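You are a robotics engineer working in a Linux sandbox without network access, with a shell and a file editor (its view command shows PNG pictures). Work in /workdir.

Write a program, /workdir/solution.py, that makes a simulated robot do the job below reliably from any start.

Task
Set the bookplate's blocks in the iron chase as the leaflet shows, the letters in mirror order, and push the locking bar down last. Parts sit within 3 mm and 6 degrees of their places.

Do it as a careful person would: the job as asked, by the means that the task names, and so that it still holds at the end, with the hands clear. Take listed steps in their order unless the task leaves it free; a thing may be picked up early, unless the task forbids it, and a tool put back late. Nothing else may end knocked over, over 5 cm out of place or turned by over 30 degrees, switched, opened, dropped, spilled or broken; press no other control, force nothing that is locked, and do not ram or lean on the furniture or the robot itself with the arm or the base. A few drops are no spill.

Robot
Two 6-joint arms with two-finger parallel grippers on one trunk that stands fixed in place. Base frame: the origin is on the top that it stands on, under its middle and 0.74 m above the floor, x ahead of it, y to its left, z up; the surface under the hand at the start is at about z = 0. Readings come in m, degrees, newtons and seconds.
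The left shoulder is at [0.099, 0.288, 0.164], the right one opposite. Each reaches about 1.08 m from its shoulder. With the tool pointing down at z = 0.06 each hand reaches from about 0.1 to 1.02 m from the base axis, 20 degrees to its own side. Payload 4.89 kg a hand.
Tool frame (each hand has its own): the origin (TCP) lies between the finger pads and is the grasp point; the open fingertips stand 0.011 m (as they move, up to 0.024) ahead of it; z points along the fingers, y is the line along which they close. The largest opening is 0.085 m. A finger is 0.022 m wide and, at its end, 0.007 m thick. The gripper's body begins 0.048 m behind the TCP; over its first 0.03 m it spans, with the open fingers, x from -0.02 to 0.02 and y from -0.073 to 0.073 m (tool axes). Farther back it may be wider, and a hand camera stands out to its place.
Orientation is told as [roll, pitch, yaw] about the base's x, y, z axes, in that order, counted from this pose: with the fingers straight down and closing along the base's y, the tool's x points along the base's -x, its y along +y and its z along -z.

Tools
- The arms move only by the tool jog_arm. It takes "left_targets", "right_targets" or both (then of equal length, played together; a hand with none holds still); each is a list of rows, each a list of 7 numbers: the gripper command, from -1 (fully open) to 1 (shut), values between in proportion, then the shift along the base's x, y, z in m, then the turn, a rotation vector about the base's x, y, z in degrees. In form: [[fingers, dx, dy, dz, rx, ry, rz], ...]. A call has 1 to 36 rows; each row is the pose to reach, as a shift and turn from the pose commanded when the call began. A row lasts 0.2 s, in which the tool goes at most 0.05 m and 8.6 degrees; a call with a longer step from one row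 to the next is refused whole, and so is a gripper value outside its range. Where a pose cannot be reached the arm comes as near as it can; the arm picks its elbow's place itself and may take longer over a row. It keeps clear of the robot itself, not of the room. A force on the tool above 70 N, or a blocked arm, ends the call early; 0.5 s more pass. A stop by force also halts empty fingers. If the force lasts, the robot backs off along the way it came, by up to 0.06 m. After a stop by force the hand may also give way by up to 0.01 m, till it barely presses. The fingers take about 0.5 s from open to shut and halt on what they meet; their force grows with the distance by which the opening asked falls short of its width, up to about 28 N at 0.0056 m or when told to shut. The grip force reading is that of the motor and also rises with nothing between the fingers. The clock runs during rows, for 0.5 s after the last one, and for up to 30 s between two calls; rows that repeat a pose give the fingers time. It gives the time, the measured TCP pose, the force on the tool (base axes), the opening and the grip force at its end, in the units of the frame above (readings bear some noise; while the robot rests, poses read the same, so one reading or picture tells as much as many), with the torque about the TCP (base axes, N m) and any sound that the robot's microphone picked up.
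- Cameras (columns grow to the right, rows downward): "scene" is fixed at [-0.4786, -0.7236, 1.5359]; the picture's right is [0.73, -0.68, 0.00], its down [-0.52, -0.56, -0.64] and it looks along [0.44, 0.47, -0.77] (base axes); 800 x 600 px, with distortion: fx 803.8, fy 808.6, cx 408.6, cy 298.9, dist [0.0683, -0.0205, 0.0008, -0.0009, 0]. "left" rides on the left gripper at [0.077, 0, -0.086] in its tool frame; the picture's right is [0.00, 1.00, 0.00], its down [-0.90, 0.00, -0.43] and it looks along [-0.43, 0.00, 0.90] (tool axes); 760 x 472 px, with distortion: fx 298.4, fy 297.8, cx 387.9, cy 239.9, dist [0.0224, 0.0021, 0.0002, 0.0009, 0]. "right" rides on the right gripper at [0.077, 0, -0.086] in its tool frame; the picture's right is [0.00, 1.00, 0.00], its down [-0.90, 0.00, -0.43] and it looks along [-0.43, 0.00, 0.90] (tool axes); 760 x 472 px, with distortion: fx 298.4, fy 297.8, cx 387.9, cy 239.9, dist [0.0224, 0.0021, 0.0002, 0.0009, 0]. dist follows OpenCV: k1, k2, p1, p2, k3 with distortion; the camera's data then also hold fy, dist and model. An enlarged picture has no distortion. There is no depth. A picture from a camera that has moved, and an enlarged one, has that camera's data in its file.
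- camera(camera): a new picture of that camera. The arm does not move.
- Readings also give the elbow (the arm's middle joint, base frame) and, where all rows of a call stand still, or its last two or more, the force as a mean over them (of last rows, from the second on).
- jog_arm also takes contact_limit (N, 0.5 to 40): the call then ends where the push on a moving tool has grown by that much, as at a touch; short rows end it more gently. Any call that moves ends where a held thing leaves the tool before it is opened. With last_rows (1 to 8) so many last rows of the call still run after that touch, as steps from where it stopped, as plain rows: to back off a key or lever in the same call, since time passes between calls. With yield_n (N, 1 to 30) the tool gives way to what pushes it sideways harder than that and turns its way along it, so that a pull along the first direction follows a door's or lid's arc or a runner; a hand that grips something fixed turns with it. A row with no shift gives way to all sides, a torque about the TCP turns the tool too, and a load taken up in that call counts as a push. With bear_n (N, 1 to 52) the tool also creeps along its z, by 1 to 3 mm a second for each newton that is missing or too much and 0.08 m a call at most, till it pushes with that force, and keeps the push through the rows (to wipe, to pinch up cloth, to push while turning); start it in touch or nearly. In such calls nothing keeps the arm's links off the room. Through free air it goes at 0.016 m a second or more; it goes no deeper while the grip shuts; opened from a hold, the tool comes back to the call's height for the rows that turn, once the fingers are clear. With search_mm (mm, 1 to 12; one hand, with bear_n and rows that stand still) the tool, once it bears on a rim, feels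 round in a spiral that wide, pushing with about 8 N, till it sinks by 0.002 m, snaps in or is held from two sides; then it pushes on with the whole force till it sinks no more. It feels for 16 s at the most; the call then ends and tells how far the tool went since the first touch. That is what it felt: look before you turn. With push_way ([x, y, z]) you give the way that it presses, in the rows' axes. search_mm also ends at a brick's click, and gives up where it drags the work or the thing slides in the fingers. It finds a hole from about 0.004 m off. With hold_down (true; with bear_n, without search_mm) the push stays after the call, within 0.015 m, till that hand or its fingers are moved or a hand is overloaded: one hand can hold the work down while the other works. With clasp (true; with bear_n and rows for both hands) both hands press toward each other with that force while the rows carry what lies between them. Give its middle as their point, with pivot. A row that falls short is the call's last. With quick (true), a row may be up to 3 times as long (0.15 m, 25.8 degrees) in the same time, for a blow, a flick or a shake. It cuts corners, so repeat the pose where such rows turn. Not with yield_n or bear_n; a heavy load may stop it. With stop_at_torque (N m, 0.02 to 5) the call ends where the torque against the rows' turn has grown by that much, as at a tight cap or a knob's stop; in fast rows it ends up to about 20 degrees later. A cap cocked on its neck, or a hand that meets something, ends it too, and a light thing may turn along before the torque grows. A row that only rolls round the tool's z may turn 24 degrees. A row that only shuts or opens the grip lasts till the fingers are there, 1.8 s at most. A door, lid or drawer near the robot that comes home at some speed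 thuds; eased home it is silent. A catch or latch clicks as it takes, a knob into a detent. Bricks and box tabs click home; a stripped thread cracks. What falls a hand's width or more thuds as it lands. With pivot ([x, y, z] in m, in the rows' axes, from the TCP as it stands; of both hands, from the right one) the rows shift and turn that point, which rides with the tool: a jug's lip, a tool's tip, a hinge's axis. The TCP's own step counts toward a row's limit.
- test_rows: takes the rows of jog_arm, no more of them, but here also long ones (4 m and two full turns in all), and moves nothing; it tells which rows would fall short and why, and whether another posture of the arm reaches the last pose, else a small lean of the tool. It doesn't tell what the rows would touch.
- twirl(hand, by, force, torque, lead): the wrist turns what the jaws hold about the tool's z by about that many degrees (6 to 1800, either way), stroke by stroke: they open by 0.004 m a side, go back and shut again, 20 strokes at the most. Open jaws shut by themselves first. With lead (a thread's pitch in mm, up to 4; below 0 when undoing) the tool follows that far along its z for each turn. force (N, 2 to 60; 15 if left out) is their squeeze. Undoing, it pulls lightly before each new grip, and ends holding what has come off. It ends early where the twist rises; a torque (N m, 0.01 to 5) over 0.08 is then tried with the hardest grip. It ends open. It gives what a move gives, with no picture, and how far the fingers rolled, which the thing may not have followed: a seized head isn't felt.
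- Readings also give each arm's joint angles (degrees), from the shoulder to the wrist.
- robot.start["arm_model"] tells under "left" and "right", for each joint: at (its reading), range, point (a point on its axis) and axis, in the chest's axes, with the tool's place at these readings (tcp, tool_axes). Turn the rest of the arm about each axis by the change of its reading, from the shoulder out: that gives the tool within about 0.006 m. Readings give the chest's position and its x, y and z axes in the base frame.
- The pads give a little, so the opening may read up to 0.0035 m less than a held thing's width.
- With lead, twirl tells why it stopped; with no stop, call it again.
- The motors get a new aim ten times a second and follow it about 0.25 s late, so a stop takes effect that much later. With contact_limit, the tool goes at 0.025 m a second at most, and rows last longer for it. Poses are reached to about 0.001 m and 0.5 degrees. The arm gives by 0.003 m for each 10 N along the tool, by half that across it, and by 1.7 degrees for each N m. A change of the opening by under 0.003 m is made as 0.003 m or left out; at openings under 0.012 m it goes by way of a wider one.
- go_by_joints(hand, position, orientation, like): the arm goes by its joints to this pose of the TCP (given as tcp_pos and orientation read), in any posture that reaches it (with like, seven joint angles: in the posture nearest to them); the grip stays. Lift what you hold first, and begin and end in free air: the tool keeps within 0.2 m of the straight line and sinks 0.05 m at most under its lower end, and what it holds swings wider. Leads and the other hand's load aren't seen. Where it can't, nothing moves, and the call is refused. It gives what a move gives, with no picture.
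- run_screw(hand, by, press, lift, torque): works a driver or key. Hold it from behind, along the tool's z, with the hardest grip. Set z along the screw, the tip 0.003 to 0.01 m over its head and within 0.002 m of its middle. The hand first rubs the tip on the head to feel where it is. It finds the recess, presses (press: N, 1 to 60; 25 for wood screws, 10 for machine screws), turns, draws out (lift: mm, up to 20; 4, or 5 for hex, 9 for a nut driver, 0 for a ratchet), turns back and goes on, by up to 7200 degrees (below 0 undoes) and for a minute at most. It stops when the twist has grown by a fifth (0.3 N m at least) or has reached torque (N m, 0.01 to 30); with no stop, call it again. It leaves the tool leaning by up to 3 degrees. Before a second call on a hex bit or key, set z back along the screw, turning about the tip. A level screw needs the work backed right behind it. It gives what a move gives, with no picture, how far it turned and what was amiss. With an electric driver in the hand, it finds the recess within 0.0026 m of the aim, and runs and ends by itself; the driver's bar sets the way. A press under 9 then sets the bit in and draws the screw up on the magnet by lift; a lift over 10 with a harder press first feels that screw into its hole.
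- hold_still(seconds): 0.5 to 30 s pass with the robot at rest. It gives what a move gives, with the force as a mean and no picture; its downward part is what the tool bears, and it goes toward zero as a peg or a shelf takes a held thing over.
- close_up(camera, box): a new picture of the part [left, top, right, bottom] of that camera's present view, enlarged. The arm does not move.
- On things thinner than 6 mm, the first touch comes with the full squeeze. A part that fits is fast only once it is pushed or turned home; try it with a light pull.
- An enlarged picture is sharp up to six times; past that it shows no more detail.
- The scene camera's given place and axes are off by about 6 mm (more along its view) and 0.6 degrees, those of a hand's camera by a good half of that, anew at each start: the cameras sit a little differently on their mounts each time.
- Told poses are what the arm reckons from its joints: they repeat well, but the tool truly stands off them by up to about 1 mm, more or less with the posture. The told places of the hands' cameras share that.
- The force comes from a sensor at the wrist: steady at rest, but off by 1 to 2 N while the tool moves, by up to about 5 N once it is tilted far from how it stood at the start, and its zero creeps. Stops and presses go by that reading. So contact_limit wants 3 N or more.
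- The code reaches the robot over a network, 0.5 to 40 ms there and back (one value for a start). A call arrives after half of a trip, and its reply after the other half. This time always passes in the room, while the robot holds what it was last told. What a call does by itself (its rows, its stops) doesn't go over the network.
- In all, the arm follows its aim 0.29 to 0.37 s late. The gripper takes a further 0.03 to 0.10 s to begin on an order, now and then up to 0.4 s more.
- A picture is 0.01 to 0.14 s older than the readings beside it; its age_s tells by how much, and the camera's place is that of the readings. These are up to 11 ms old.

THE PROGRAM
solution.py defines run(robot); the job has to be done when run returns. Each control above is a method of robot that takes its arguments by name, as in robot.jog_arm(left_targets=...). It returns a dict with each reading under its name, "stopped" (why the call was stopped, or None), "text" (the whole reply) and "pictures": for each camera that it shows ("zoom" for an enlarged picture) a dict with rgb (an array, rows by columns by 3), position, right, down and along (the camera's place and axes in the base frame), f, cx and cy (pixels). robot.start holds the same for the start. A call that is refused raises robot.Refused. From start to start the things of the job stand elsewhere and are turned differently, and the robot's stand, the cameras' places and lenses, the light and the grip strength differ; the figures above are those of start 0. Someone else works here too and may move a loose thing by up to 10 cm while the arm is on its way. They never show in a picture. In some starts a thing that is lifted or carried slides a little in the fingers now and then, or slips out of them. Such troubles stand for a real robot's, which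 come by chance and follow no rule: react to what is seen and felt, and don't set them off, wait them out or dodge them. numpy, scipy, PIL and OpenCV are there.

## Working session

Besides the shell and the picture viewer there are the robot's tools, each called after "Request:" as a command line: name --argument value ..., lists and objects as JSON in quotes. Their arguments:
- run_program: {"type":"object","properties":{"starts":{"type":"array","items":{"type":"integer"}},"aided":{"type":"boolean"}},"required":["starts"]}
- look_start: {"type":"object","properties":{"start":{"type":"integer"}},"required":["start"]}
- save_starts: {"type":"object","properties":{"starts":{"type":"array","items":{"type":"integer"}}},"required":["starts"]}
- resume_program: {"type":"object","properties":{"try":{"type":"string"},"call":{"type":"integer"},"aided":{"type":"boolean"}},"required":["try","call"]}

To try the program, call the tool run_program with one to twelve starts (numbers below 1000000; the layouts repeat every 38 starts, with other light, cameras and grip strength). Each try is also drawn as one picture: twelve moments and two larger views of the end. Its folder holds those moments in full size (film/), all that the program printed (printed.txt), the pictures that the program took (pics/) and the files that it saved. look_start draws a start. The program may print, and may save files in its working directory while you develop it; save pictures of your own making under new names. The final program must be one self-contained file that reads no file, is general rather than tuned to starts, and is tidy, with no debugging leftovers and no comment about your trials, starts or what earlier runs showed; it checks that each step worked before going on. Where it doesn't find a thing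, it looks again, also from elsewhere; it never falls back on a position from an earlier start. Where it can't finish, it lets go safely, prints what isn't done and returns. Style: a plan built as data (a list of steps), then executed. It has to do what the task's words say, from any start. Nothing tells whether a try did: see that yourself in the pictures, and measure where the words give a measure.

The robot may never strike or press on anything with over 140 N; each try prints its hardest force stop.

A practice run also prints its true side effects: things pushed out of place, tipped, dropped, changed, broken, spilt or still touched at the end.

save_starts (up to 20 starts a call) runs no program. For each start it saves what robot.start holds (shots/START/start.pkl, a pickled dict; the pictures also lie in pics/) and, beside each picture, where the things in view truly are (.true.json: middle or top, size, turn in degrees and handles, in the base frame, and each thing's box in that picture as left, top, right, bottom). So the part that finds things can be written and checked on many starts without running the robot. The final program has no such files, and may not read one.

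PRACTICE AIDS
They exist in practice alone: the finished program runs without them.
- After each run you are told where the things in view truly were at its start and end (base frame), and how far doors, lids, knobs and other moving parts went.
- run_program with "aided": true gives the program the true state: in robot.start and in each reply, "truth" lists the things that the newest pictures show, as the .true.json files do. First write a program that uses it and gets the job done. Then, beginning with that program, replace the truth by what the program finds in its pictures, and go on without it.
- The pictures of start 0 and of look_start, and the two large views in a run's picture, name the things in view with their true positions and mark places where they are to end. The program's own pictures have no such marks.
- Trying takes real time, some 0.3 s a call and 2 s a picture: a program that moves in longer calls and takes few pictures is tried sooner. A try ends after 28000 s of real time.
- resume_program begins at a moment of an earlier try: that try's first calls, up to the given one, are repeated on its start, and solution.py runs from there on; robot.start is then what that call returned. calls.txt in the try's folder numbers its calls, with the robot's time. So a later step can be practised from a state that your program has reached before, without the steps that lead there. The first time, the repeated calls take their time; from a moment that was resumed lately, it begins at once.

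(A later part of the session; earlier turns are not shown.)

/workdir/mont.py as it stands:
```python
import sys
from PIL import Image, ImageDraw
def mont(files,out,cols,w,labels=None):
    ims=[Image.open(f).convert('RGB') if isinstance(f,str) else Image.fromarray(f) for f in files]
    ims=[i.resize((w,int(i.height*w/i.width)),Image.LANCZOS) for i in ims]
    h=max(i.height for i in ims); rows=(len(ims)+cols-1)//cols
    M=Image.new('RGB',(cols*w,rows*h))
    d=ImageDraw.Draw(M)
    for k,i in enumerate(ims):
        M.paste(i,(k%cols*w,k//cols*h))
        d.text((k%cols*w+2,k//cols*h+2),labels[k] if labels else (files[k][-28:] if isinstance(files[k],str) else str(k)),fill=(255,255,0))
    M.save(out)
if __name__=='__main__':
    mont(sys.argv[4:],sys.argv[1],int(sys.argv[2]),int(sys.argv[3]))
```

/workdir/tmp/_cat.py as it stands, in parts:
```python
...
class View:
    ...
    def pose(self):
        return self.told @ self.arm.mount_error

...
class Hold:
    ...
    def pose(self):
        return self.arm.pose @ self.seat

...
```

View /workdir/tmp/m.jpg

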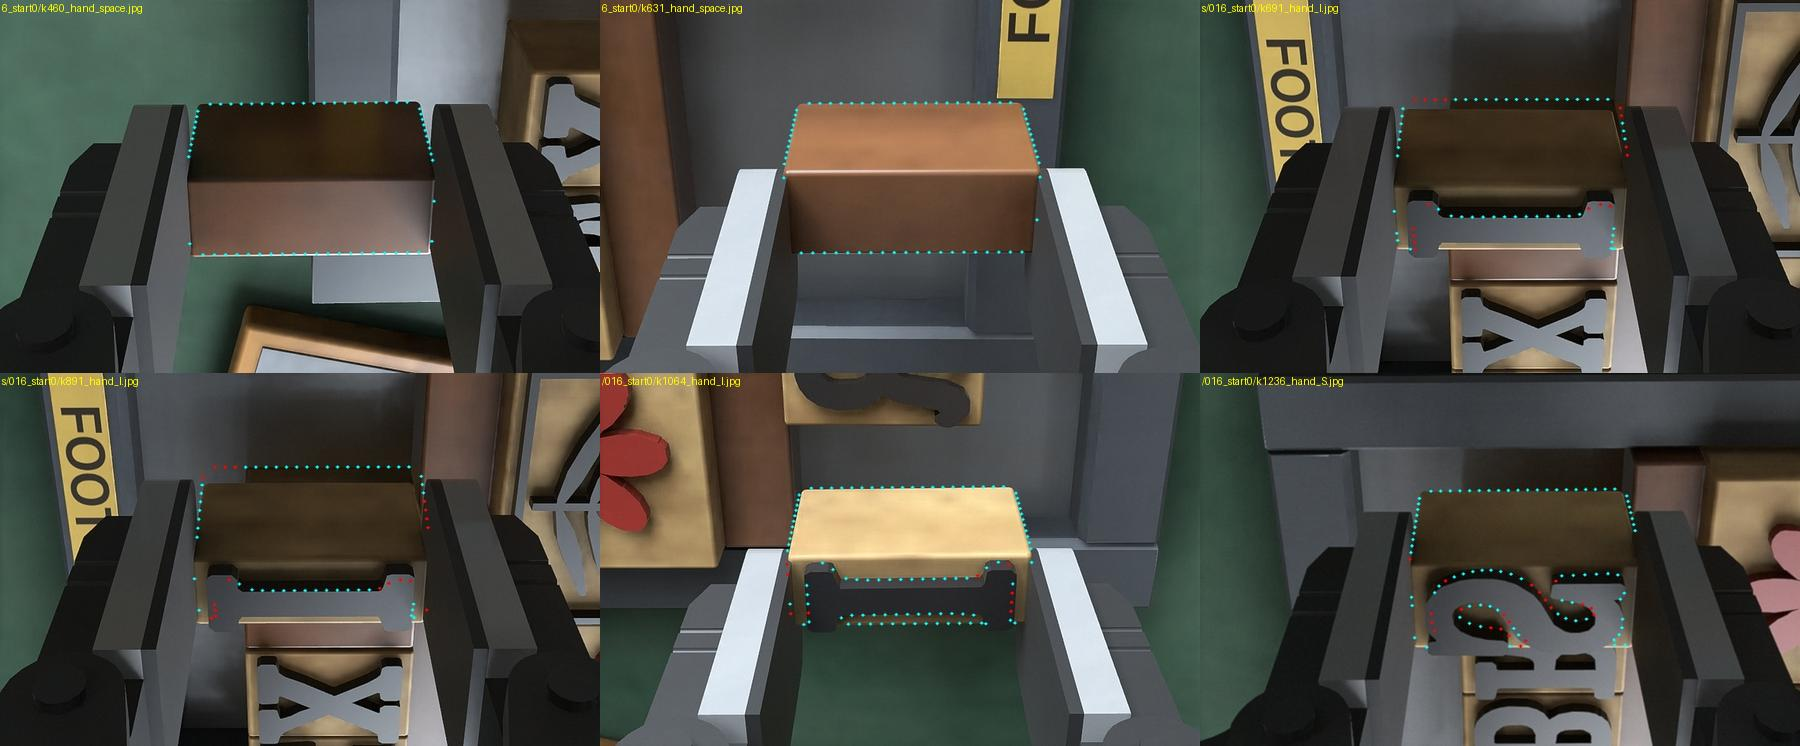

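```bash
cd /workdir && ./lg 016_start3 150 | grep -v "chase \[\|hover\|gripped" | head -130
```

```text
 153  238 seen strip [ 272.9 -196.5   15.5] yaw 86.6 tilt 0.0 flat 1 like 0.65 fit 0.85 score 2244 [('strip', 7, -1659)] 2
 165  254 in hand slid * flower [ 1.   0.3 -2.2] [-0.  -0.6  0. ] fit 0.68 like 0.87
 168  263   bump [1. 0. 0.] True [ 0.7 -3.1  2.9] [-1.4  0.8 -0.7]
 170  267   bump [0. 1. 0.] True [0.5 0.1 2.3] [ 0.7 -0.5 -1.4]
 172  270   bump [-0. -0. -1.] True [ 0.3  0.2 -0.4] [ 0.5  0.5 -0.6]
 180  277   proof True flower [-0.2 -0.2  1.1] [-0.  -0.1  0.4] fit 0.73 like 0.87
 192  293 in hand slid * fern [ 1.   0.1 -2. ] [-0.   0.1  0. ] fit 0.61 like 0.74
 195  301   bump [1. 0. 0.] True [ 0.3 -4.2  3.1] [-1.4  0.  -0.5]
 197  305   bump [0. 1. 0.] True [-0.2 -0.1  3. ] [-0.1 -0.3 -0.8]
 199  309   bump [-0. -0. -1.] True [ 0.2 -0.1 -0.1] [-0.4  0.4  0.1]
 207  316   proof True fern [-0.1 -0.   1.3] [-0.2  0.6  0. ] fit 0.81 like 0.71
 219  332 in hand slid * flower [-0.   0.3 -0.4] [-0.   0.3  0.3] fit 0.71 like 0.89
 222  339   bump [1. 0. 0.] True [-0.1 -3.8 14.6] [-0.9  0.5 -0.4]
 225  346   bump [0. 1. 0.] True [-0.7 -0.3  3. ] [ 0.4 -0.3 -1.6]
 227  350   bump [-0. -0. -1.] True [-0.7 -0.2 -0.1] [ 0.4 -0.1 -0.6]
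 235  356   proof True flower [-0.3  0.1  0.6] [-0.6  0.5  0.4] fit 0.68 like 0.88
 248  376 in hand firm  strip [ 0.8 -0.5 -0. ] [ 0. -0.  0.] fit 0.64 like 0.63
 248  376 in hand slid * strip [ 0.8  0.1 -5.4] [-0.   1.1  0.2] fit 1.00 like 0.69
 252  389   bump [1. 0. 0.] False [  7.7 -13.9  13. ] [ 0.1  0.2 -1. ]
Trying again: the strip block met nothing at its place
 257  398 put down strip [ 360. -140.   15.] True [ 0.1  0.  -3.1]
 285  448 seen strip [ 358.7 -139.6   14.9] yaw 172.3 tilt 0.0 flat 1 like 0.57 fit 0.87 score 1960 [('bar', 90, -1746)] 2
 297  462 in hand firm  strip [ 1.4 -0.1 -0. ] [ 0.  -0.  -0.1] fit 0.63 like 0.68
 297  462 in hand slid * strip [ 1.5  0.5 -5.2] [-0.   1.3  0.1] fit 1.00 like 0.71
 301  475   bump [1. 0. 0.] False [  7.9 -14.8  13.8] [ 0.2  0.9 -0.6]
Trying again: the strip block met nothing at its place
 306  484 put down strip [ 360. -140.   15.] True [ 0.2  0.1 -3.5]
 334  537 seen strip [ 359.7 -140.4   15.2] yaw 172.4 tilt 0.0 flat 1 like 0.55 fit 0.89 score 1905 [('bar', 94, -1697)] 2
 346  551 in hand firm  strip [-0.2 -0.6 -0. ] [ 0. -0. -0.] fit 0.58 like 0.68
 346  551 in hand slid * strip [-0.2  0.1 -5.6] [-0.   1.5  0.2] fit 0.98 like 0.71
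 350  563   bump [1. 0. 0.] False [  7.9 -15.6  13.3] [-0.2  0.6 -0.9]
Trying again: the strip block met nothing at its place
 355  572 put down strip [ 360. -140.   15.] True [ 0.2  0.2 -2.8]
 383  620 seen strip [ 359.  -139.5   14.6] yaw 172.5 tilt 0.0 flat 1 like 0.58 fit 0.94 score 2005 [('bar', 88, -1686)] 2
 395  633 in hand firm  strip [ 0.7 -0.1 -0. ] [-0. -0. -0.] fit 0.73 like 0.67
 395  633 in hand slid * strip [ 0.7  0.4 -4.5] [-0.   1.3  0.2] fit 1.00 like 0.71
 399  646   bump [1. 0. 0.] False [  8.3 -15.   13.1] [ 0.4  0.7 -0.6]
Trying again: the strip block met nothing at its place
 404  655 put down strip [ 360. -140.   15.] True [ 0.1 -0.2 -2.6]
 432  705 seen strip [ 359.2 -140.2   14.6] yaw 172.5 tilt 0.0 flat 1 like 0.57 fit 0.93 score 1985 [('bar', 93, -1706)] 2
 444  719 in hand firm  strip [ 0.6 -0.3 -0. ] [ 0. -0.  0.] fit 0.61 like 0.64
 444  719 in hand slid * strip [ 0.7  0.3 -5.3] [-0.   1.7  0.2] fit 1.00 like 0.71
 448  732   bump [1. 0. 0.] False [  7.6 -14.4  13.3] [ 0.   0.3 -1.3]
Trying again: the strip block met nothing at its place
 453  740 put down strip [ 360. -140.   15.] True [ 0.5 -0.  -3.4]
 481  794 seen strip [ 360.1 -140.    14.7] yaw 172.4 tilt 0.0 flat 1 like 0.57 fit 0.89 score 1968 [('strip', 2, -1722)] 2
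 493  807 in hand firm  strip [ 0.4 -0.3 -0. ] [ 0. -0.  0.] fit 0.59 like 0.64
 493  807 in hand slid * strip [ 0.5  0.3 -5.1] [-0.   1.5  0.2] fit 1.00 like 0.71
 497  820   bump [1. 0. 0.] False [  7.8 -15.6  14. ] [ 0.1  0.7 -1.1]
Trying again: the strip block met nothing at its place
 502  828 put down strip [ 360. -140.   15.] True [ 0.2  0.1 -3.4]
 530  876 seen strip [ 358.7 -139.8   14.7] yaw 172.0 tilt 0.0 flat 1 like 0.56 fit 0.74 score 1886 [('bar', 89, -1640)] 2
 542  890 in hand firm * strip [ 0.6 -0.3 -0. ] [ 0. -0. -0.] fit 0.82 like 0.70
 542  890 in hand slid  strip [ 0.7  0.1 -4.4] [-0.   1.9  0.2] fit 1.00 like 0.71
 546  900   bump [1. 0. 0.] True [  1.6 -14.3  13.3] [-0.3  0.1 -0.6]
 548  905   levelled True [  0.8 -15.2   5.3] [-0.2  0.7 -0.9]
 550  909   bump [-0. -0. -1.] True [  0.7 -14.8  -0.8] [0.5 0.7 0.8]
 557  926   pushed True [-0.3  1.  -0. ] [ 0.3 -1.1 -1.1]
 565  932   proof True strip [1. 1. 0.] [0. 0. 0.] fit 1.00 like 0.80
 581  968 in hand slid * E [-1.7  0.2 -0.2] [-0.  -0.7 -0.1] fit 0.74 like 0.66
 584  976   bump [1. 0. 0.] True [ 1.  -3.6  2.2] [-0.3 -0.1  0.1]
 586  981   bump [0. 1. 0.] True [1.  0.7 3.1] [ 0.3 -0.8 -0.2]
 588  984   bump [-0. -0. -1.] True [ 0.9  0.7 -0.1] [ 0.3 -0.1  0. ]
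 596  991   proof True E [-0.4  0.3 -0.1] [ 0.2 -2.2  0.1] fit 0.66 like 0.59
 608 1008 in hand slid * X [ 1.2 -0.3 -2.6] [0.  1.  0.5] fit 0.52 like 0.86
 611 1015   bump [1. 0. 0.] True [-2.5 -4.   2.8] [-1.4  0.2 -0.4]
 613 1020   bump [0. 1. 0.] True [-2.6  0.1  2.5] [ 0.1 -1.1  0.1]
 615 1024   bump [-0. -0. -1.] True [-2.6  0.  -1.8] [0.5 0.  0.2]
 623 1030   proof True X [0.2 0.4 0.6] [ 0.3 -4.3  0.2] fit 0.65 like 0.76
 640 1069 in hand firm  space [ 0.2 -0.1 -0. ] [ 0. -0. -0.] fit 0.48 like 0.19
 640 1069 in hand slid * space [ 3.   0.8 -3.9] [-0.   0.9  1.4] fit 1.00 like 0.25
Trying again: the space block has slid in the fingers
 646 1078 put down space [ 380. -140.   18.] True [ 0.5  0.1 -0.1]
 674 1130 seen space [ 381.5 -140.2   17.8] yaw -5.5 tilt 0.0 flat 1 like 0.49 fit 0.51 score 377 [('space', 90, 249)] 2
 686 1142 in hand firm  space [ 0.3  0.1 -0. ] [ 0.  -0.  -0.4] fit 0.46 like 0.24
 686 1142 in hand slid * space [ 1.6  0.5 -2.1] [ 0.  -0.3 -0.4] fit 0.92 like 0.27
Trying again: the space block has slid in the fingers
 692 1151 put down space [ 380. -140.   18.] True [ 0.5 -0.1 -0.9]
 720 1205 seen space [ 380.4 -139.9   17.8] yaw -5.7 tilt 0.0 flat 1 like 0.49 fit 0.42 score 375 [('space', 90, 244)] 2
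 732 1218 in hand firm  space [-0.1  0.8 -0. ] [-0.  -0.  -0.8] fit 0.58 like 0.25
 732 1218 in hand slid * space [ 1.9  0.7 -3.1] [ 0.   0.8 -0.7] fit 0.97 like 0.29
Trying again: the space block has slid in the fingers
 738 1226 put down space [ 380. -140.   18.] True [ 0.7  0.5 -0.6]
 766 1275 seen space [ 380.  -139.4   18. ] yaw -6.3 tilt 0.0 flat 1 like 0.51 fit 0.43 score 386 [('space', 90, 259)] 2
 778 1287 in hand firm  space [-0.   0.1 -0. ] [ 0.  -0.  -0.8] fit 0.50 like 0.22
 778 1287 in hand slid * space [ 2.1  0.7 -3.3] [ 0.   0.1 -0.8] fit 0.96 like 0.27
Trying again: the space block has slid in the fingers
 784 1296 put down space [ 380. -140.   18.] True [0.2 0.3 0.4]
 812 1348 seen space [ 379.9 -139.3   17.9] yaw 174.0 tilt 0.0 flat 1 like 0.50 fit 0.41 score 383 [('space', 90, 257)] 2
 824 1360 in hand firm  space [-0.6 -0.3 -0. ] [-0.  -0.   0.2] fit 0.52 like 0.22
 824 1360 in hand slid * space [ 1.5  0.2 -2.7] [ 0.  -0.  -1.1] fit 0.95 like 0.27
Trying again: the space block has slid in the fingers
 830 1369 put down space [ 380. -140.   18.] True [ 0.3 -0.2 -0.3]
 858 1423 seen space [ 380.  -140.    17.9] yaw -6.8 tilt 0.0 flat 1 like 0.50 fit 0.45 score 387 [('space', 90, 243)] 2
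 870 1436 in hand firm  space [-0.3  0.  -0. ] [ 0.  -0.  -1.1] fit 0.50 like 0.23
 870 1436 in hand slid * space [ 2.1  0.6 -3.7] [ 0.   0.  -1.1] fit 0.99 like 0.29
Trying again: the space block has slid in the fingers
 876 1445 put down space [ 380. -140.   18.] True [-0.  -0.4  0.3]
 904 1493 seen space [ 380.  -140.3   17.9] yaw -7.0 tilt 0.0 flat 1 like 0.50 fit 0.52 score 390 [('space', 90, 256)] 2
 916 1506 in hand firm  space [-0.2  0.9 -0. ] [-0.  -0.  -0.9] fit 0.57 like 0.27
 916 1506 in hand slid * space [ 1.7  0.7 -3. ] [ 0.   0.2 -0.9] fit 0.93 like 0.31
 919 1516   bump [1. 0. 0.] True [ 3.4 -4.   3.1] [-1.9  0.3 -0.8]
 921 1521   bump [0. 1. 0.] True [3.4 1.6 2.7] [-0.6 -0.8 -1.1]
 923 1526   bump [-0. -0. -1.] True [ 3.   1.3 -3.3] [-0.5  0.4 -0.7]
 931 1533   proof False space [1. 3. 0.] [0. 0. 0.] fit 1.00 like 0.93
 937 1537   proof True space [1. 3. 0.] [0. 0. 0.] fit 1.00 like 0.91
 943 1558 restage shifts L left lean 30 [0. 0. 1.] left 0 askew False
 953 1575 put down L [340. 320.  18.] True [ 0.4 -0.2 -0.7]
 961 1582 seen L [339.9 319.8  18. ] yaw -28.6 tilt 0.0 flat 1 like 0.76 fit 0.52 score 653 [('I', 21, 474)] 2
 973 1597 in hand slid * L [-1.1 -0.2 -1. ] [0.  0.3 1. ] fit 0.77 like 0.75
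 976 1605   bump [1. 0. 0.] True [-0. -4.  3.] [-1.   1.  -0.7]
 978 1609   bump [0. 1. 0.] True [-0.1  0.   3.7] [ 0.1 -0.7 -1. ]
 980 1613   bump [-0. -0. -1.] True [-0.2  0.2 -1. ] [0.6 0.3 0.1]
 988 1620   proof False space [1. 3. 0.] [0. 0. 0.] fit 1.00 like 0.84
 988 1620   proof True L [0.3 0.2 0.7] [-0.1 -1.8 -0.8] fit 0.65 like 0.70
1005 1657 restage shifts I left lean 30 [0. 0. 1.] left 0 askew True
1015 1676 put down I [320. 280.  18.] True [ 0.3  0.3 -1.7]
1024 1691 seen I [320.4 279.9  17.7] yaw 166.2 tilt 0.0 flat 1 like 0.76 fit 0.49 score 467 [('B', 0, 269)] 2
1036 1709 in hand slid * I [-0.3  0.5 -1.7] [-0.   0.1 -0. ] fit 0.75 like 0.73
1039 1718   bump [1. 0. 0.] True [ 1.3 -3.7  2.8] [-1.1  0.4 -0.5]
1041 1722   bump [0. 1. 0.] True [1.3 1.  2.7] [-0.2 -0.5 -0.6]
1043 1726   bump [-0. -0. -1.] True [ 1.   0.9 -1.6] [0.9 0.8 0.5]
1051 1733   proof False strip [-3.  0.  0.] [0. 0. 0.] fit 1.00 like 0.76
1051 1733   proof False space [1. 3. 0.] [0. 0. 0.] fit 1.00 like 0.82
1051 1733   proof True I [1.  0.7 0.7] [ 0.8 -0.7  0.2] fit 0.60 like 0.68
1070 1756 in hand slid * B [ 1.3 -0.5 -0.2] [0.  0.  0.4] fit 0.77 like 0.89
1073 1764   bump [1. 0. 0.] True [-0.  -4.2  3. ] [-1.   0.4 -0.3]
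1075 1768   bump [0. 1. 0.] True [-0.  -0.3  2.8] [-0.6 -0.3 -0.7]
1077 1772   bump [-0. -0. -1.] True [-0.3 -0.1 -0.6] [ 0.5  0.  -0.3]
1085 1779   proof False space [1. 3. 0.] [0. 0. 0.] fit 1.00 like 0.83
```

```bash
cd /workdir && ./lg 016_start3 1085 | grep -v "chase \[\|hover\|gripped" | head -70; R=runs/016_start3; ls $R | tail -22 | tr '\n' ' '
```

```text
1085 1779   proof False space [1. 3. 0.] [0. 0. 0.] fit 1.00 like 0.83
1085 1779   proof True B [1.3 0.1 0.8] [-2.1  0.5  0.3] fit 0.60 like 0.66
1108 1823 in hand slid * R [-1.2  0.8  0.7] [0.  0.9 0.5] fit 0.67 like 0.78
1111 1833   bump [1. 0. 0.] True [ 3.7 -3.8  2.9] [-2.4  0.4 -0.9]
1113 1837   bump [0. 1. 0.] True [3.2 1.2 3. ] [-0.6 -0.5 -0.9]
1115 1841   bump [-0. -0. -1.] True [3.  1.1 0.5] [-1.2  0.1 -0.1]
1123 1848   proof False space [1. 3. 0.] [0. 0. 0.] fit 1.00 like 0.85
1123 1848   proof True R [1.6 0.5 1.4] [-0.5  0.1 -0.2] fit 0.71 like 0.81
Trying again: the chase is no longer where it was
1150 1893 put down I [180.  40.  10.] True [ 0.5 -0.4 -0.1]
1178 1946 seen I [179.7  39.    9.7] yaw 172.7 tilt 0.0 flat 1 like 0.79 fit 0.74 score 603 [('L', 0, 286)] 2
Trying again: the chase is no longer where it was
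1195 1967 put down I [180.  40.  10.] True [ 0.6 -0.4  0.4]
1223 2023 seen I [180.2  39.1   9.5] yaw 173.0 tilt 0.0 flat 1 like 0.79 fit 0.65 score 587 [('L', 0, 279)] 2
Trying again: the chase is no longer where it was
1240 2045 put down I [180.  40.  10.] True [ 0.3 -0.9 -1. ]
1268 2095 seen I [180.4  38.4   9.6] yaw 172.4 tilt 0.0 flat 1 like 0.77 fit 0.68 score 574 [('L', 0, 268)] 2
Trying again: the chase is no longer where it was
1285 2117 put down I [180.  40.  10.] True [ 0.3  0.  -0.6]
1313 2169 seen I [180.   39.5   9.8] yaw 172.4 tilt 0.0 flat 1 like 0.79 fit 0.69 score 595 [('L', 0, 286)] 2
1325 2182 in hand slid * I [ 0.3  0.4 -1.4] [0.  6.2 0.1] fit 0.70 like 0.63
1328 2192   bump [1. 0. 0.] False [ 4.8 -4.2  2.5] [-2.2 -0.2 -0.6]
Trying again: the I block met nothing at its place
1334 2201 put down I [180.  40.  10.] True [ 0.1  0.2 -1.1]
1362 2257 seen I [180.4  39.2   9.5] yaw 172.6 tilt 0.0 flat 1 like 0.81 fit 0.66 score 606 [('L', 0, 299)] 2
1374 2270 in hand slid * I [ 1.8 -0.2 -2.1] [ 0.   7.6 -0. ] fit 0.67 like 0.63
1376 2274   blocked [-5.2 -3.9 19.4] [ 0.1  0.5 -0.5]
Trying again: something is in the way of the I block
1382 2283 put down I [180.  40.  10.] True [ 0.4 -0.6 -2.3]
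1410 2332 seen I [179.6  39.5   9.4] yaw -6.7 tilt 0.0 flat 1 like 0.79 fit 0.66 score 587 [('L', 0, 280)] 2
Trying again: the chase is no longer where it was
1427 2354 put down I [180.  40.  10.] True [-0.3  0.2 -0.4]
1455 2406 seen I [179.9  39.8   9.5] yaw 172.8 tilt 0.0 flat 1 like 0.79 fit 0.67 score 594 [('L', 0, 293)] 2
Trying again: the chase is no longer where it was
1472 2428 put down I [180.  40.  10.] True [-0.2  0.2 -0.8]
1500 2484 seen I [180.3  39.6   9.5] yaw 172.7 tilt 0.0 flat 1 like 0.75 fit 0.62 score 554 [('L', 0, 245)] 2
1512 2498 in hand slid * I [-0.1  0.3 -0.3] [-0.   5.3 -0.4] fit 0.63 like 0.63
1514 2500   blocked [-4.5 -3.8 22.1] [0.5 0.4 0. ]
Trying again: something is in the way of the I block
1520 2509 put down I [180.  40.  10.] True [ 0.3 -0.7 -0.3]
Not set: I, S, bar
1525 2523 END cpu 168 wall 2737
k493_hand_strip.jpg k542_hand_strip.jpg k565_proof.jpg k581_hand_E.jpg k596_proof.jpg k608_hand_X.jpg k623_proof.jpg k640_hand_space.jpg k686_hand_space.jpg k732_hand_space.jpg k778_hand_space.jpg k824_hand_space.jpg k870_hand_space.jpg k916_hand_space.jpg k931_proof.jpg k937_proof.jpg k973_hand_L.jpg k988_proof.jpg k994_proof.jpg pics printed.txt solution.py 
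```

```bash
cd /workdir && R=runs/016_start3; ls $R | grep "k1[0-9][0-9][0-9]" | tr '\n' ' '; python3 mont.py tmp/m.jpg 3 600 $R/k248_hand_strip.jpg $R/k542_hand_strip.jpg $R/k640_hand_space.jpg $R/k1325_hand_I.jpg $R/k1374_hand_I.jpg $R/k1512_hand_I.jpg
```

```text
k1036_hand_I.jpg k1051_proof.jpg k1057_proof.jpg k1070_hand_B.jpg k1085_proof.jpg k1091_proof.jpg k1108_hand_R.jpg k1123_proof.jpg k1129_proof.jpg k1325_hand_I.jpg k1374_hand_I.jpg k1512_hand_I.jpg 
```

View /workdir/tmp/m.jpg

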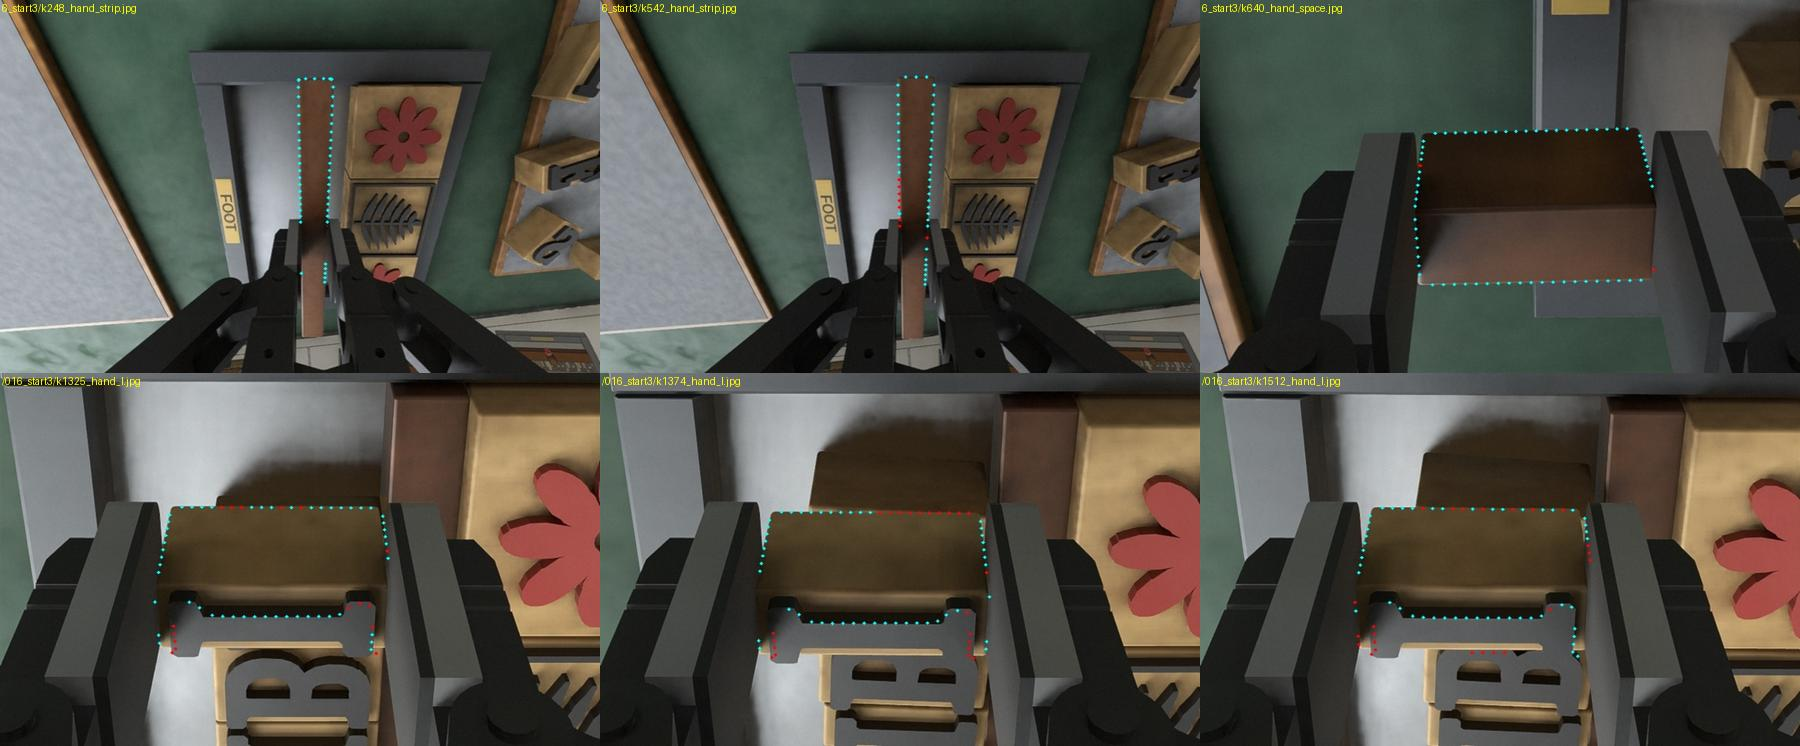

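```bash
cd /workdir && for s in 1 5 20 10; do echo "== $s"; ./lg 016_start$s | grep -a "in hand.*\*\|Trying\|restage\|Stopped\|Not set" | cut -c1-120 | head -42; done
```

```text
== 1
 175  264 in hand slid * flower [-0.2  0.  -0.4] [-0.  -0.5  0.4] fit 0.64 like 0.90
 202  300 in hand slid * fern [-0.6  0.1 -0.6] [ 0.   0.2 -0.2] fit 0.62 like 0.74
 229  336 in hand slid * flower [ 0.6 -0.7 -0.8] [-0.  -0.3 -0.1] fit 0.61 like 0.90
Trying again: the strip block no longer lies where it did
 302  472 in hand firm * strip [-0.7  0.2 -0. ] [-0.  -0.   0.1] fit 0.60 like 0.63
 343  554 in hand slid * E [-0.5 -0.1 -1.3] [ 0.  -0.1 -0.4] fit 0.75 like 0.79
 370  590 in hand slid * X [-0.2  0.9 -1.9] [ 0.  -0.7 -0.9] fit 0.57 like 0.85
 397  627 in hand slid * space [ 2.  -0.1 -5.4] [ 0.   2.8 -0.6] fit 0.95 like 0.54
 429  693 restage shifts L left lean 30 [0. 0. 1.] left 0 askew False
 460  737 in hand slid * L [ 0.5  0.3 -1.6] [-0.  -0.2 -0.1] fit 0.59 like 0.81
 482  764 restage shifts I left lean 15 [1. 0. 0.] left 0 askew False
 507  796 restage rightings I left lean 30 [0. 0. 1.] left 0 askew False
 538  846 in hand slid * I [ 0.4  0.  -3.5] [-0.   6.3 -0.1] fit 0.74 like 0.84
 571  886 in hand slid * B [ 0.6  0.3 -2. ] [-0.   0.5 -0.6] fit 0.53 like 0.83
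 604  927 in hand slid * R [-0.7 -0.3 -2.2] [-0.   0.8 -0.3] fit 0.55 like 0.83
 626  956 restage rightings I left lean 30 [0. 0. 1.] left 0 askew False
 658 1004 in hand slid * I [-0.3  0.3 -2. ] [0.  3.7 0.1] fit 0.72 like 0.88
 680 1032 restage rightings S left lean 30 [0. 0. 1.] left 0 askew False
 713 1082 in hand slid * S [ 0.2  0.3 -1.7] [-0.   1.6 -0. ] fit 0.61 like 0.85
Trying again: the I block is not in its place
Trying again: the I block is not to be found
Trying again: the I block is not to be found
Trying again: the I block is not to be found
Trying again: the I block is not to be found
Trying again: the I block is not to be found
Trying again: the I block is not to be found
Trying again: the I block is not to be found
Not set: I, S, bar
== 5
 153  232 in hand slid * flower [ 1.3  0.8 -2.1] [-0.  -0.1 -0.2] fit 0.67 like 0.89
 180  271 in hand slid * fern [ 1.2  0.3 -1. ] [-0.  -0.4  0.1] fit 0.57 like 0.69
 207  309 in hand slid * flower [ 1.6  0.5 -2.7] [ 0.   0.1 -0. ] fit 0.61 like 0.91
 235  351 in hand firm * strip [-0.1  0.5 -0. ] [-0.  -0.   0.2] fit 0.59 like 0.71
 274  424 in hand slid * E [-0.4 -0.9 -3.4] [ 0.  -1.   0.2] fit 0.70 like 0.83
 302  464 in hand slid * X [-0.3 -0.5 -2.2] [-0.  -0.7 -0. ] fit 0.58 like 0.86
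 334  524 in hand slid * space [ 3.   0.6 -4. ] [-0.   0.2  0.9] fit 0.93 like 0.46
 361  577 restage shifts L left lean 29 [0. 0. 1.] left 0 askew False
Trying again: the L block no longer lies where it did
 409  678 in hand slid * L [ 0.7  0.8 -3.5] [0.  1.4 0.3] fit 0.78 like 0.81
 442  720 in hand slid * I [ 0.3  0.6 -1.3] [-0.   0.7 -0. ] fit 0.75 like 0.85
 479  780 in hand slid * B [ 0.5 -0.5 -1. ] [-0.  -0.8  0.5] fit 0.75 like 0.86
 512  824 in hand slid * R [ 0.6 -0.3 -3.7] [ 0.   1.5 -0.2] fit 0.53 like 0.75
Trying again: the R block met nothing at its place
 557  895 in hand slid * R [ 0.6  0.3 -2.9] [0.  1.7 0.2] fit 0.57 like 0.79
 594  959 in hand slid * I [-0.2 -0.7 -1.2] [-0.  -1.  -0.7] fit 0.81 like 0.87
Trying again: the chase is no longer where it was
 669 1063 in hand slid * S [-1.6 -0.3 -1.5] [ 0.  -1.1 -0.3] fit 0.78 like 0.86
Trying again: the chase is no longer where it was
 749 1191 in hand firm * bar [ 0.  -0.4 -0. ] [ 0. -0.  0.] fit 0.79 like 0.88
Trying again: something is in the way of the bar block
 801 1283 in hand firm * bar [ 0.4 -0.1 -0. ] [ 0.  -0.   0.2] fit 0.87 like 0.91
Trying again: the bar block met nothing at its place
 850 1365 in hand firm * bar [ 0.2 -0.4 -0. ] [-0. -0. -0.] fit 0.88 like 0.91
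Trying again: the arm fell short
Trying again: stopped in row 3 (right hand): the held thing left the tool; the commanded pose is now the measured one
Trying again: stopped in row 3 (right hand): the held thing left the tool; the commanded pose is now the measured one
Trying again: stopped in row 4 (right hand): the held thing left the tool; the commanded pose is now the measured one
Trying again: stopped in row 4 (right hand): the held thing left the tool; the commanded pose is now the measured one
Trying again: stopped in row 4 (right hand): the held thing left the tool; the commanded pose is now the measured one
Not set: bar
== 20
 180  278 in hand slid * flower [-0.3  0.5 -0.8] [-0.  -0.3 -0.2] fit 0.64 like 0.91
 196  301 restage rightings flower right lean 26 [ 0. -1.  0.] left 0 askew False
Trying again: the fingers missed the flower block
 235  373 restage rightings fern right lean 33 [-0.  1. -0.] left 0 askew False
Trying again: the fern block is not to be found
Trying again: the fern block is not to be found
 609 1060 restage rightings fern right lean 30 [0. 0. 1.] left 0 askew False
Trying again: the fern block no longer lies where it did
 717 1257 restage rightings fern right lean 30 [0. 0. 1.] left 0 askew False
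Trying again: the fern block no longer lies where it did
Trying again: the fern block is not to be found
 977 1727 restage rightings fern right lean 30 [0. 0. 1.] left 0 askew False
Trying again: the fern block no longer lies where it did
Trying again: the fern block is not to be found
Not set: fern, flower, strip, E, X, space, L, I, B, R, I, S, bar
== 10
 153  231 in hand slid * flower [-1.   0.2 -2.6] [ 0.   0.6 -0.1] fit 0.64 like 0.92
 183  275 in hand slid * fern [ 0.3 -0.2 -1.7] [ 0.   0.2 -0.1] fit 0.57 like 0.63
 210  312 in hand slid * flower [ 1.3  0.  -0.6] [-0.  -0.6 -0. ] fit 0.51 like 0.93
 238  349 in hand slid * strip [ 0.7  0.2 -3.4] [ 0.  -0.3 -0.3] fit 0.96 like 0.95
 278  424 in hand slid * E [-0.3 -1.7 -0.5] [ 0.   0.8 -0.9] fit 0.75 like 0.78
 307  467 in hand slid * X [-0.1 -1.4 -0.3] [-0.  -0.5 -0.5] fit 0.77 like 0.78
 338  523 in hand slid * space [ 1.5 -0.2 -2.6] [0.  1.7 0.1] fit 0.94 like 0.93
 371  563 in hand slid * L [ 0.5 -0.6 -2.7] [ 0.  -0.8 -0.2] fit 0.67 like 0.87
 397  611 restage shifts I left lean 45 [0. 0. 1.] left 0 askew True
Trying again: the arm fell short
Trying again: the arm fell short
Trying again: the arm fell short
Trying again: the arm fell short
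Trying again: the arm fell short
Trying again: the arm fell short
Trying again: the arm fell short
Trying again: the arm fell short
Trying again: the arm fell short
```

```bash
cd /workdir && ./lg 016_start20 20 330 | grep -av "chase \[" | cut -c1-160; R=runs/016_start20; ls $R/pics | grep png | sort -n | awk -F_ '$1>=195 && $1<=300' | tr '\n' ' '
```

```text
  59   98 seen X [417.7 376.   18.7] yaw 179.7 tilt 0.0 flat 1 like 0.85 fit 0.60 score 991 [('X', 0, 934)] 2
  73  121 seen L [202.6 402.7   8.9] yaw -61.6 tilt 90.0 flat 1 like 0.91 fit 0.50 score 1001 [('E', 180, 926)] 4
  79  130 seen E [399.3 167.8  16.1] yaw 154.4 tilt 17.6 flat 0 like 0.83 fit 0.61 score 800 [('B', 17, 630)] 2
  91  150 seen R [289.5 408.9  11.5] yaw 10.8 tilt 90.0 flat 1 like 0.89 fit 0.42 score 1048 [('R', 90, 1029)] 4
  97  157 seen B [322.6 341.7  18.5] yaw 48.0 tilt 0.0 flat 1 like 0.84 fit 0.66 score 934 [('E', 0, 731)] 2
 103  166 seen S [344.5 184.4  18.8] yaw -36.4 tilt 0.0 flat 1 like 0.84 fit 0.51 score 649 [('S', 0, 558)] 2
 109  174 seen I [198.1 336.2  17.3] yaw 103.5 tilt 21.7 flat 0 like 0.85 fit 0.60 score 616 [('L', 22, 390)] 2
 115  183 seen I [380.7 234.5  18.5] yaw 146.8 tilt 0.0 flat 1 like 0.87 fit 0.72 score 534 [('L', 0, 307)] 2
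 121  192 seen space [214.3 262.9  18.5] yaw 10.0 tilt 0.0 flat 1 like 0.78 fit 0.49 score 611 [('space', 90, 434)] 2
 137  223 seen bar [ 250.5 -324.2   10.2] yaw -3.9 tilt 90.0 flat 1 like 0.92 fit 0.87 score 4504 [('bar', 90, 4024)] 4
 143  230 seen flower [ 422.8 -176.2   17.6] yaw 78.4 tilt 0.0 flat 1 like 0.87 fit 0.59 score 3101 [('flower', 0, 2690)] 2
 155  247 seen flower [ 474.9 -280.    17.1] yaw 28.2 tilt 170.9 flat 0 like 0.52 fit 0.40 score 1719 [('fern', 180, 1648)] 4
 161  253 seen flower [ 385.2 -308.2   17.4] yaw -75.3 tilt 13.5 flat 0 like 0.84 fit 0.59 score 2890 [('flower', 19, 2386)] 2
 167  260 seen strip [ 279.8 -199.9   14.9] yaw 87.8 tilt 0.0 flat 1 like 0.86 fit 0.72 score 2931 [('bar', 90, -1325)] 2
 171  267 hover flower [0.5 0.6 0.1] [ 0.8 -0.   0.3] fit 0.62 like 0.89/0.87
 173  272 gripped flower gap 52.2 of 52.0 [ 0.  -0.5  0.5]
 180  278 in hand slid * flower [-0.3  0.5 -0.8] [-0.  -0.3 -0.2] fit 0.64 like 0.91
 183  286   bump [1. 0. 0.] True [ 0.6 -3.7  2.8] [ 0.3  1.  -0.2]
 185  290   bump [0. 1. 0.] True [ 0.8 -0.2  2.4] [-0.5  0.1 -0.2]
 187  294   bump [-0. -0. -1.] True [ 0.5 -0.2 -0.5] [ 0.4 -0.2  1. ]
 195  301   proof True flower [-0.3 -0.4  0.7] [-0.8 -0.4  0.2] fit 0.79 like 0.87
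 196  301 restage rightings flower right lean 26 [ 0. -1.  0.] left 0 askew False
 198  307 hover flower [0.2 0.7 1.1] [-0.1 -0.9  0.2] fit 0.61 like 0.47/0.52
 200  312 gripped flower gap 52.2 of 49.3 [ 0.8 -0.2 -0.3]
Trying again: the fingers missed the flower block
 234  373 seen fern [ 474.8 -283.3   15.2] yaw -62.8 tilt 174.6 flat 0 like 0.45 fit 0.28 score 1706 [('fern', 175, 1704)] 4
 235  373 restage rightings fern right lean 33 [-0.  1. -0.] left 0 askew False
 237  379 hover fern [0.2 1.5 0.1] [-0.2 -0.2 -0.5] fit 0.22 like 0.42/0.45
 239  384 gripped fern gap 58.1 of 58.0 [ 0.1 -0.4  0.2]
 245  396 put down fern [ 460. -380.   26.] True [ 0.6 -0.1  3.9]
 259  411 seen fern [ 461.9 -382.8   25.9] yaw -153.1 tilt 90.0 flat 1 like 0.44 fit 0.06 score 1243 [('fern', 90, 1188)] 4
 259  411 nothing at [ 460. -380.   16.]
 291  474 seen fern [ 462.8 -382.4   26.7] yaw -152.6 tilt 90.0 flat 1 like 0.43 fit 0.17 score 1233 [('fern', 90, 1209)] 4
 291  474 nothing at [ 465.6 -380.9   16. ]
 323  532 seen fern [ 462.  -382.6   26.4] yaw -152.4 tilt 90.0 flat 1 like 0.44 fit 0.12 score 1259 [('fern', 90, 1226)] 4
 323  532 nothing at [ 466.2 -387.5   16. ]
 329  539 nothing at [336.2   0.   16. ]
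197_zoom.png 202_zoom.png 210_zoom.png 211_zoom.png 225_zoom.png 228_zoom.png 231_zoom.png 239_zoom.png 242_zoom.png 250_zoom.png 253_zoom.png 261_zoom.png 264_zoom.png 267_zoom.png 270_zoom.png 274_zoom.png 288_zoom.png 291_zoom.png 294_zoom.png 297_zoom.png 300_zoom.png 
```

```bash
cd /workdir && R=runs/016_start20; ls $R | grep hover | tr '\n' ' '; python3 mont.py tmp/m.jpg 4 460 $R/pics/{250,253,261,264,267,270,274,288,291,294,297}_zoom.png $R/$(ls $R | grep hover | head -1)
```

```text
k613_hover_fern.jpg k720_hover_fern.jpg k980_hover_fern.jpg 
```

View /workdir/tmp/m.jpg

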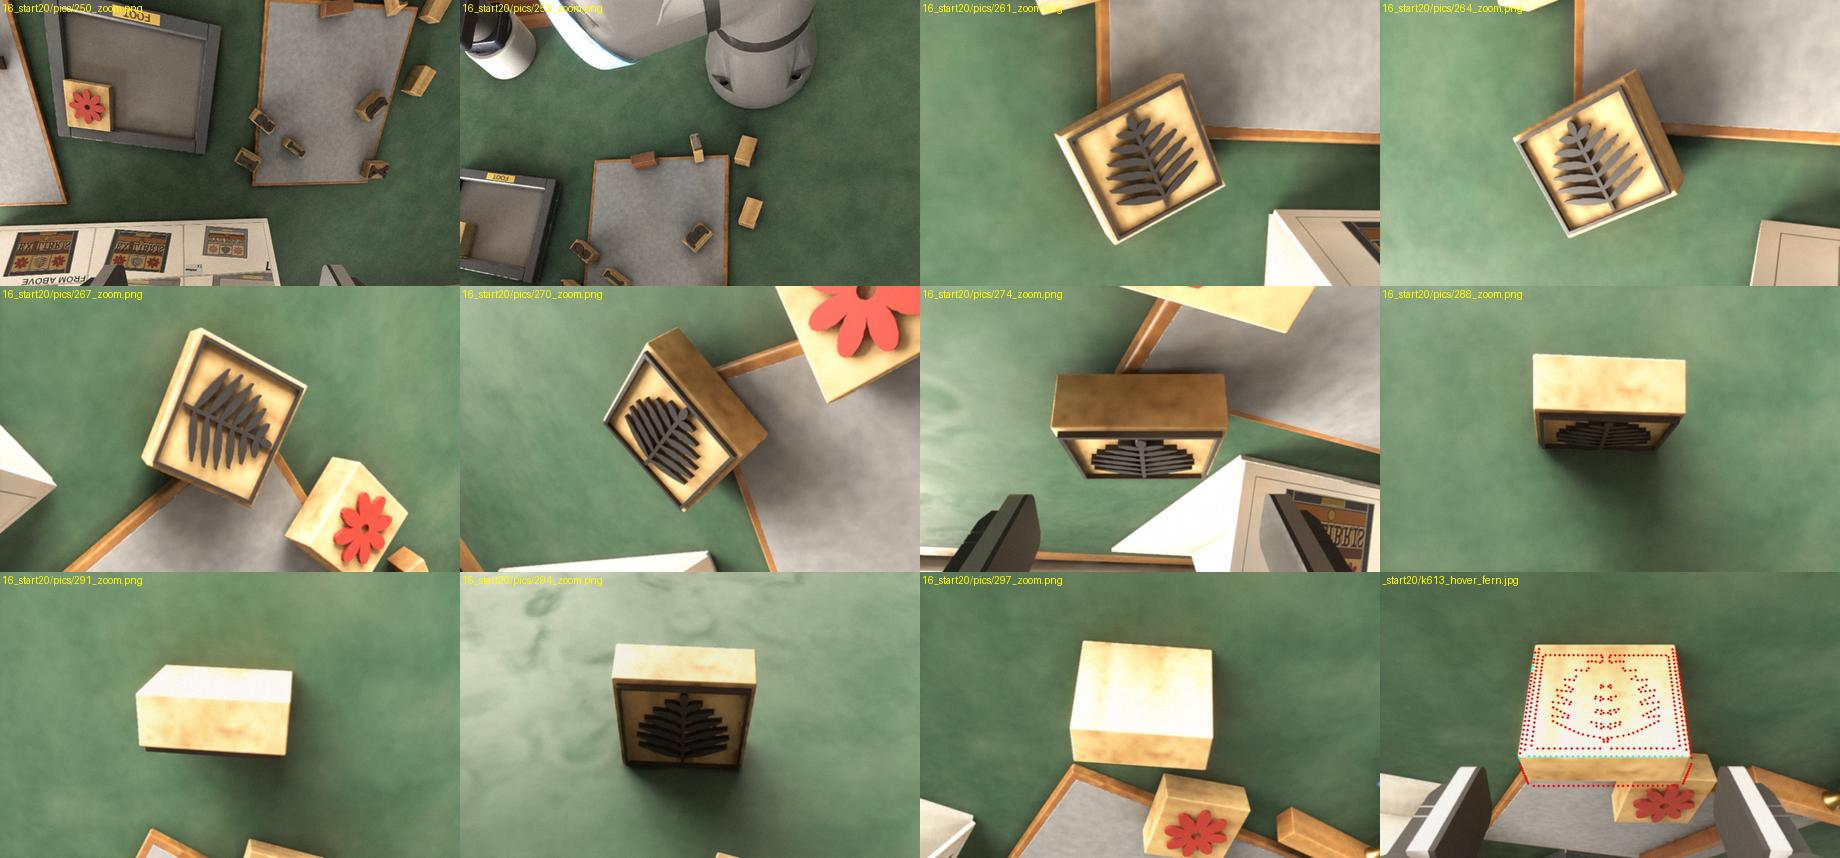

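```bash
cd /workdir
cat truthdb.py | head -30; sed -n 1,40p t_rec.py; df -h . | tail -1; du -sh runs
```

```text
import json,glob,os,collections,numpy as np
def layout(l):
    seen={}
    for d in glob.glob('/workdir/shots/*'):
        s=int(os.path.basename(d))
        if s%38!=l: continue
        for f in glob.glob(d+'/pics/*.true.json'):
            for t in json.load(open(f))['things']:
                if not any(k[0]==t['name'] and np.linalg.norm(np.array(k[1])-t['centre'])<0.004 for k in seen): seen[(t['name'],tuple(t['centre']))]=t
    return list(seen.values())
if __name__=='__main__':
  for l in range(38):
    T=layout(l); P=[t for t in T if 'board' not in t['name'] and 'leaflet' not in t['name']]
    near=[]
    for t in P:
        for b in ((0.06,0.42),(0.06,-0.42)):
            r=np.hypot(t['centre'][0]-b[0],t['centre'][1]-b[1])
            if r<0.2: near.append((t['name'].replace('letter ','').replace(' block',''),t['centre'][:2],round(r,3),t['yaw'],t['tilt']))
    print(l,len(P),str(near).replace('np.float64',''))
from dev import *
import time
cv2.setNumThreads(1)
S=load_src('a_base','b_arm','d_fit','e_shapes','f_find'); globals().update({k:v for k,v in vars(S).items() if not k.startswith('__')})
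np.set_printoptions(precision=1,suppress=True,linewidth=160)
ims=[];lab=[]; rng=np.random.default_rng(0)
for p in [SETS[int(a)] for a in sys.argv[2:]]:
    V,T,A=calibrated(S,p); print(p)
    for t in T:
        k=kind(t['name'])
        if not k: continue
        vs=[v for v in V if v.tag==t['name'] and np.linalg.norm(v.target-t['centre'])<0.005]
        if len(vs)<2: print('noviews',k); continue
        c=np.array(t['centre']); big=max(t['size'])
        bl=[b for b in BLOCKS.values() if (b.radius>0.06)==(big>0.1)]
        t0=time.time(); R=recognise(vs,c+rng.uniform(-.006,.006,3),bl,0.012,(),(0,0.008)); b=R[0]
        o=[r for r in R if not r.same_reading(b)][:1]
        per=180 if b.block.two_way else 360
        ok=b.block.name==k and abs(b.pose.tilt-t['tilt'])<4 and (t['tilt']>45 or abs(wrap(b.pose.yaw-t['yaw'],per))<3)
        if not ok or b.flat!=(t['tilt']%90==0) or b.likeness<.55: print('  ' if ok else '!!',b.flat,'like %.2f'%b.likeness,k,t['tilt'],'->',b.block.name,'%.0f dyaw %.1f'%(b.pose.tilt,wrap(b.pose.yaw-t['yaw'],per)),'sc %.0f fit %.2f'%(b.score,b.fit),'low %.1f'%(b.corners[:,2].min()/MM-t['foot_top_z'][0]/MM),*['| %s %.0f %.0f fit %.2f'%(r.block.name,r.pose.tilt,r.score,r.likeness) for r in o],'%.1fs'%(time.time()-t0))
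        if not ok:
            for v in vs: ims.append(crop(v,draw(S,v,b.block,b.pose),c,max(big*.7,.03))); lab.append(k+'->'+b.block.name)
if ims: mont(ims,sys.argv[1],6,250,lab)
/dev/vda        252G  3.5G   78G   5% /
1.6G	runs
```

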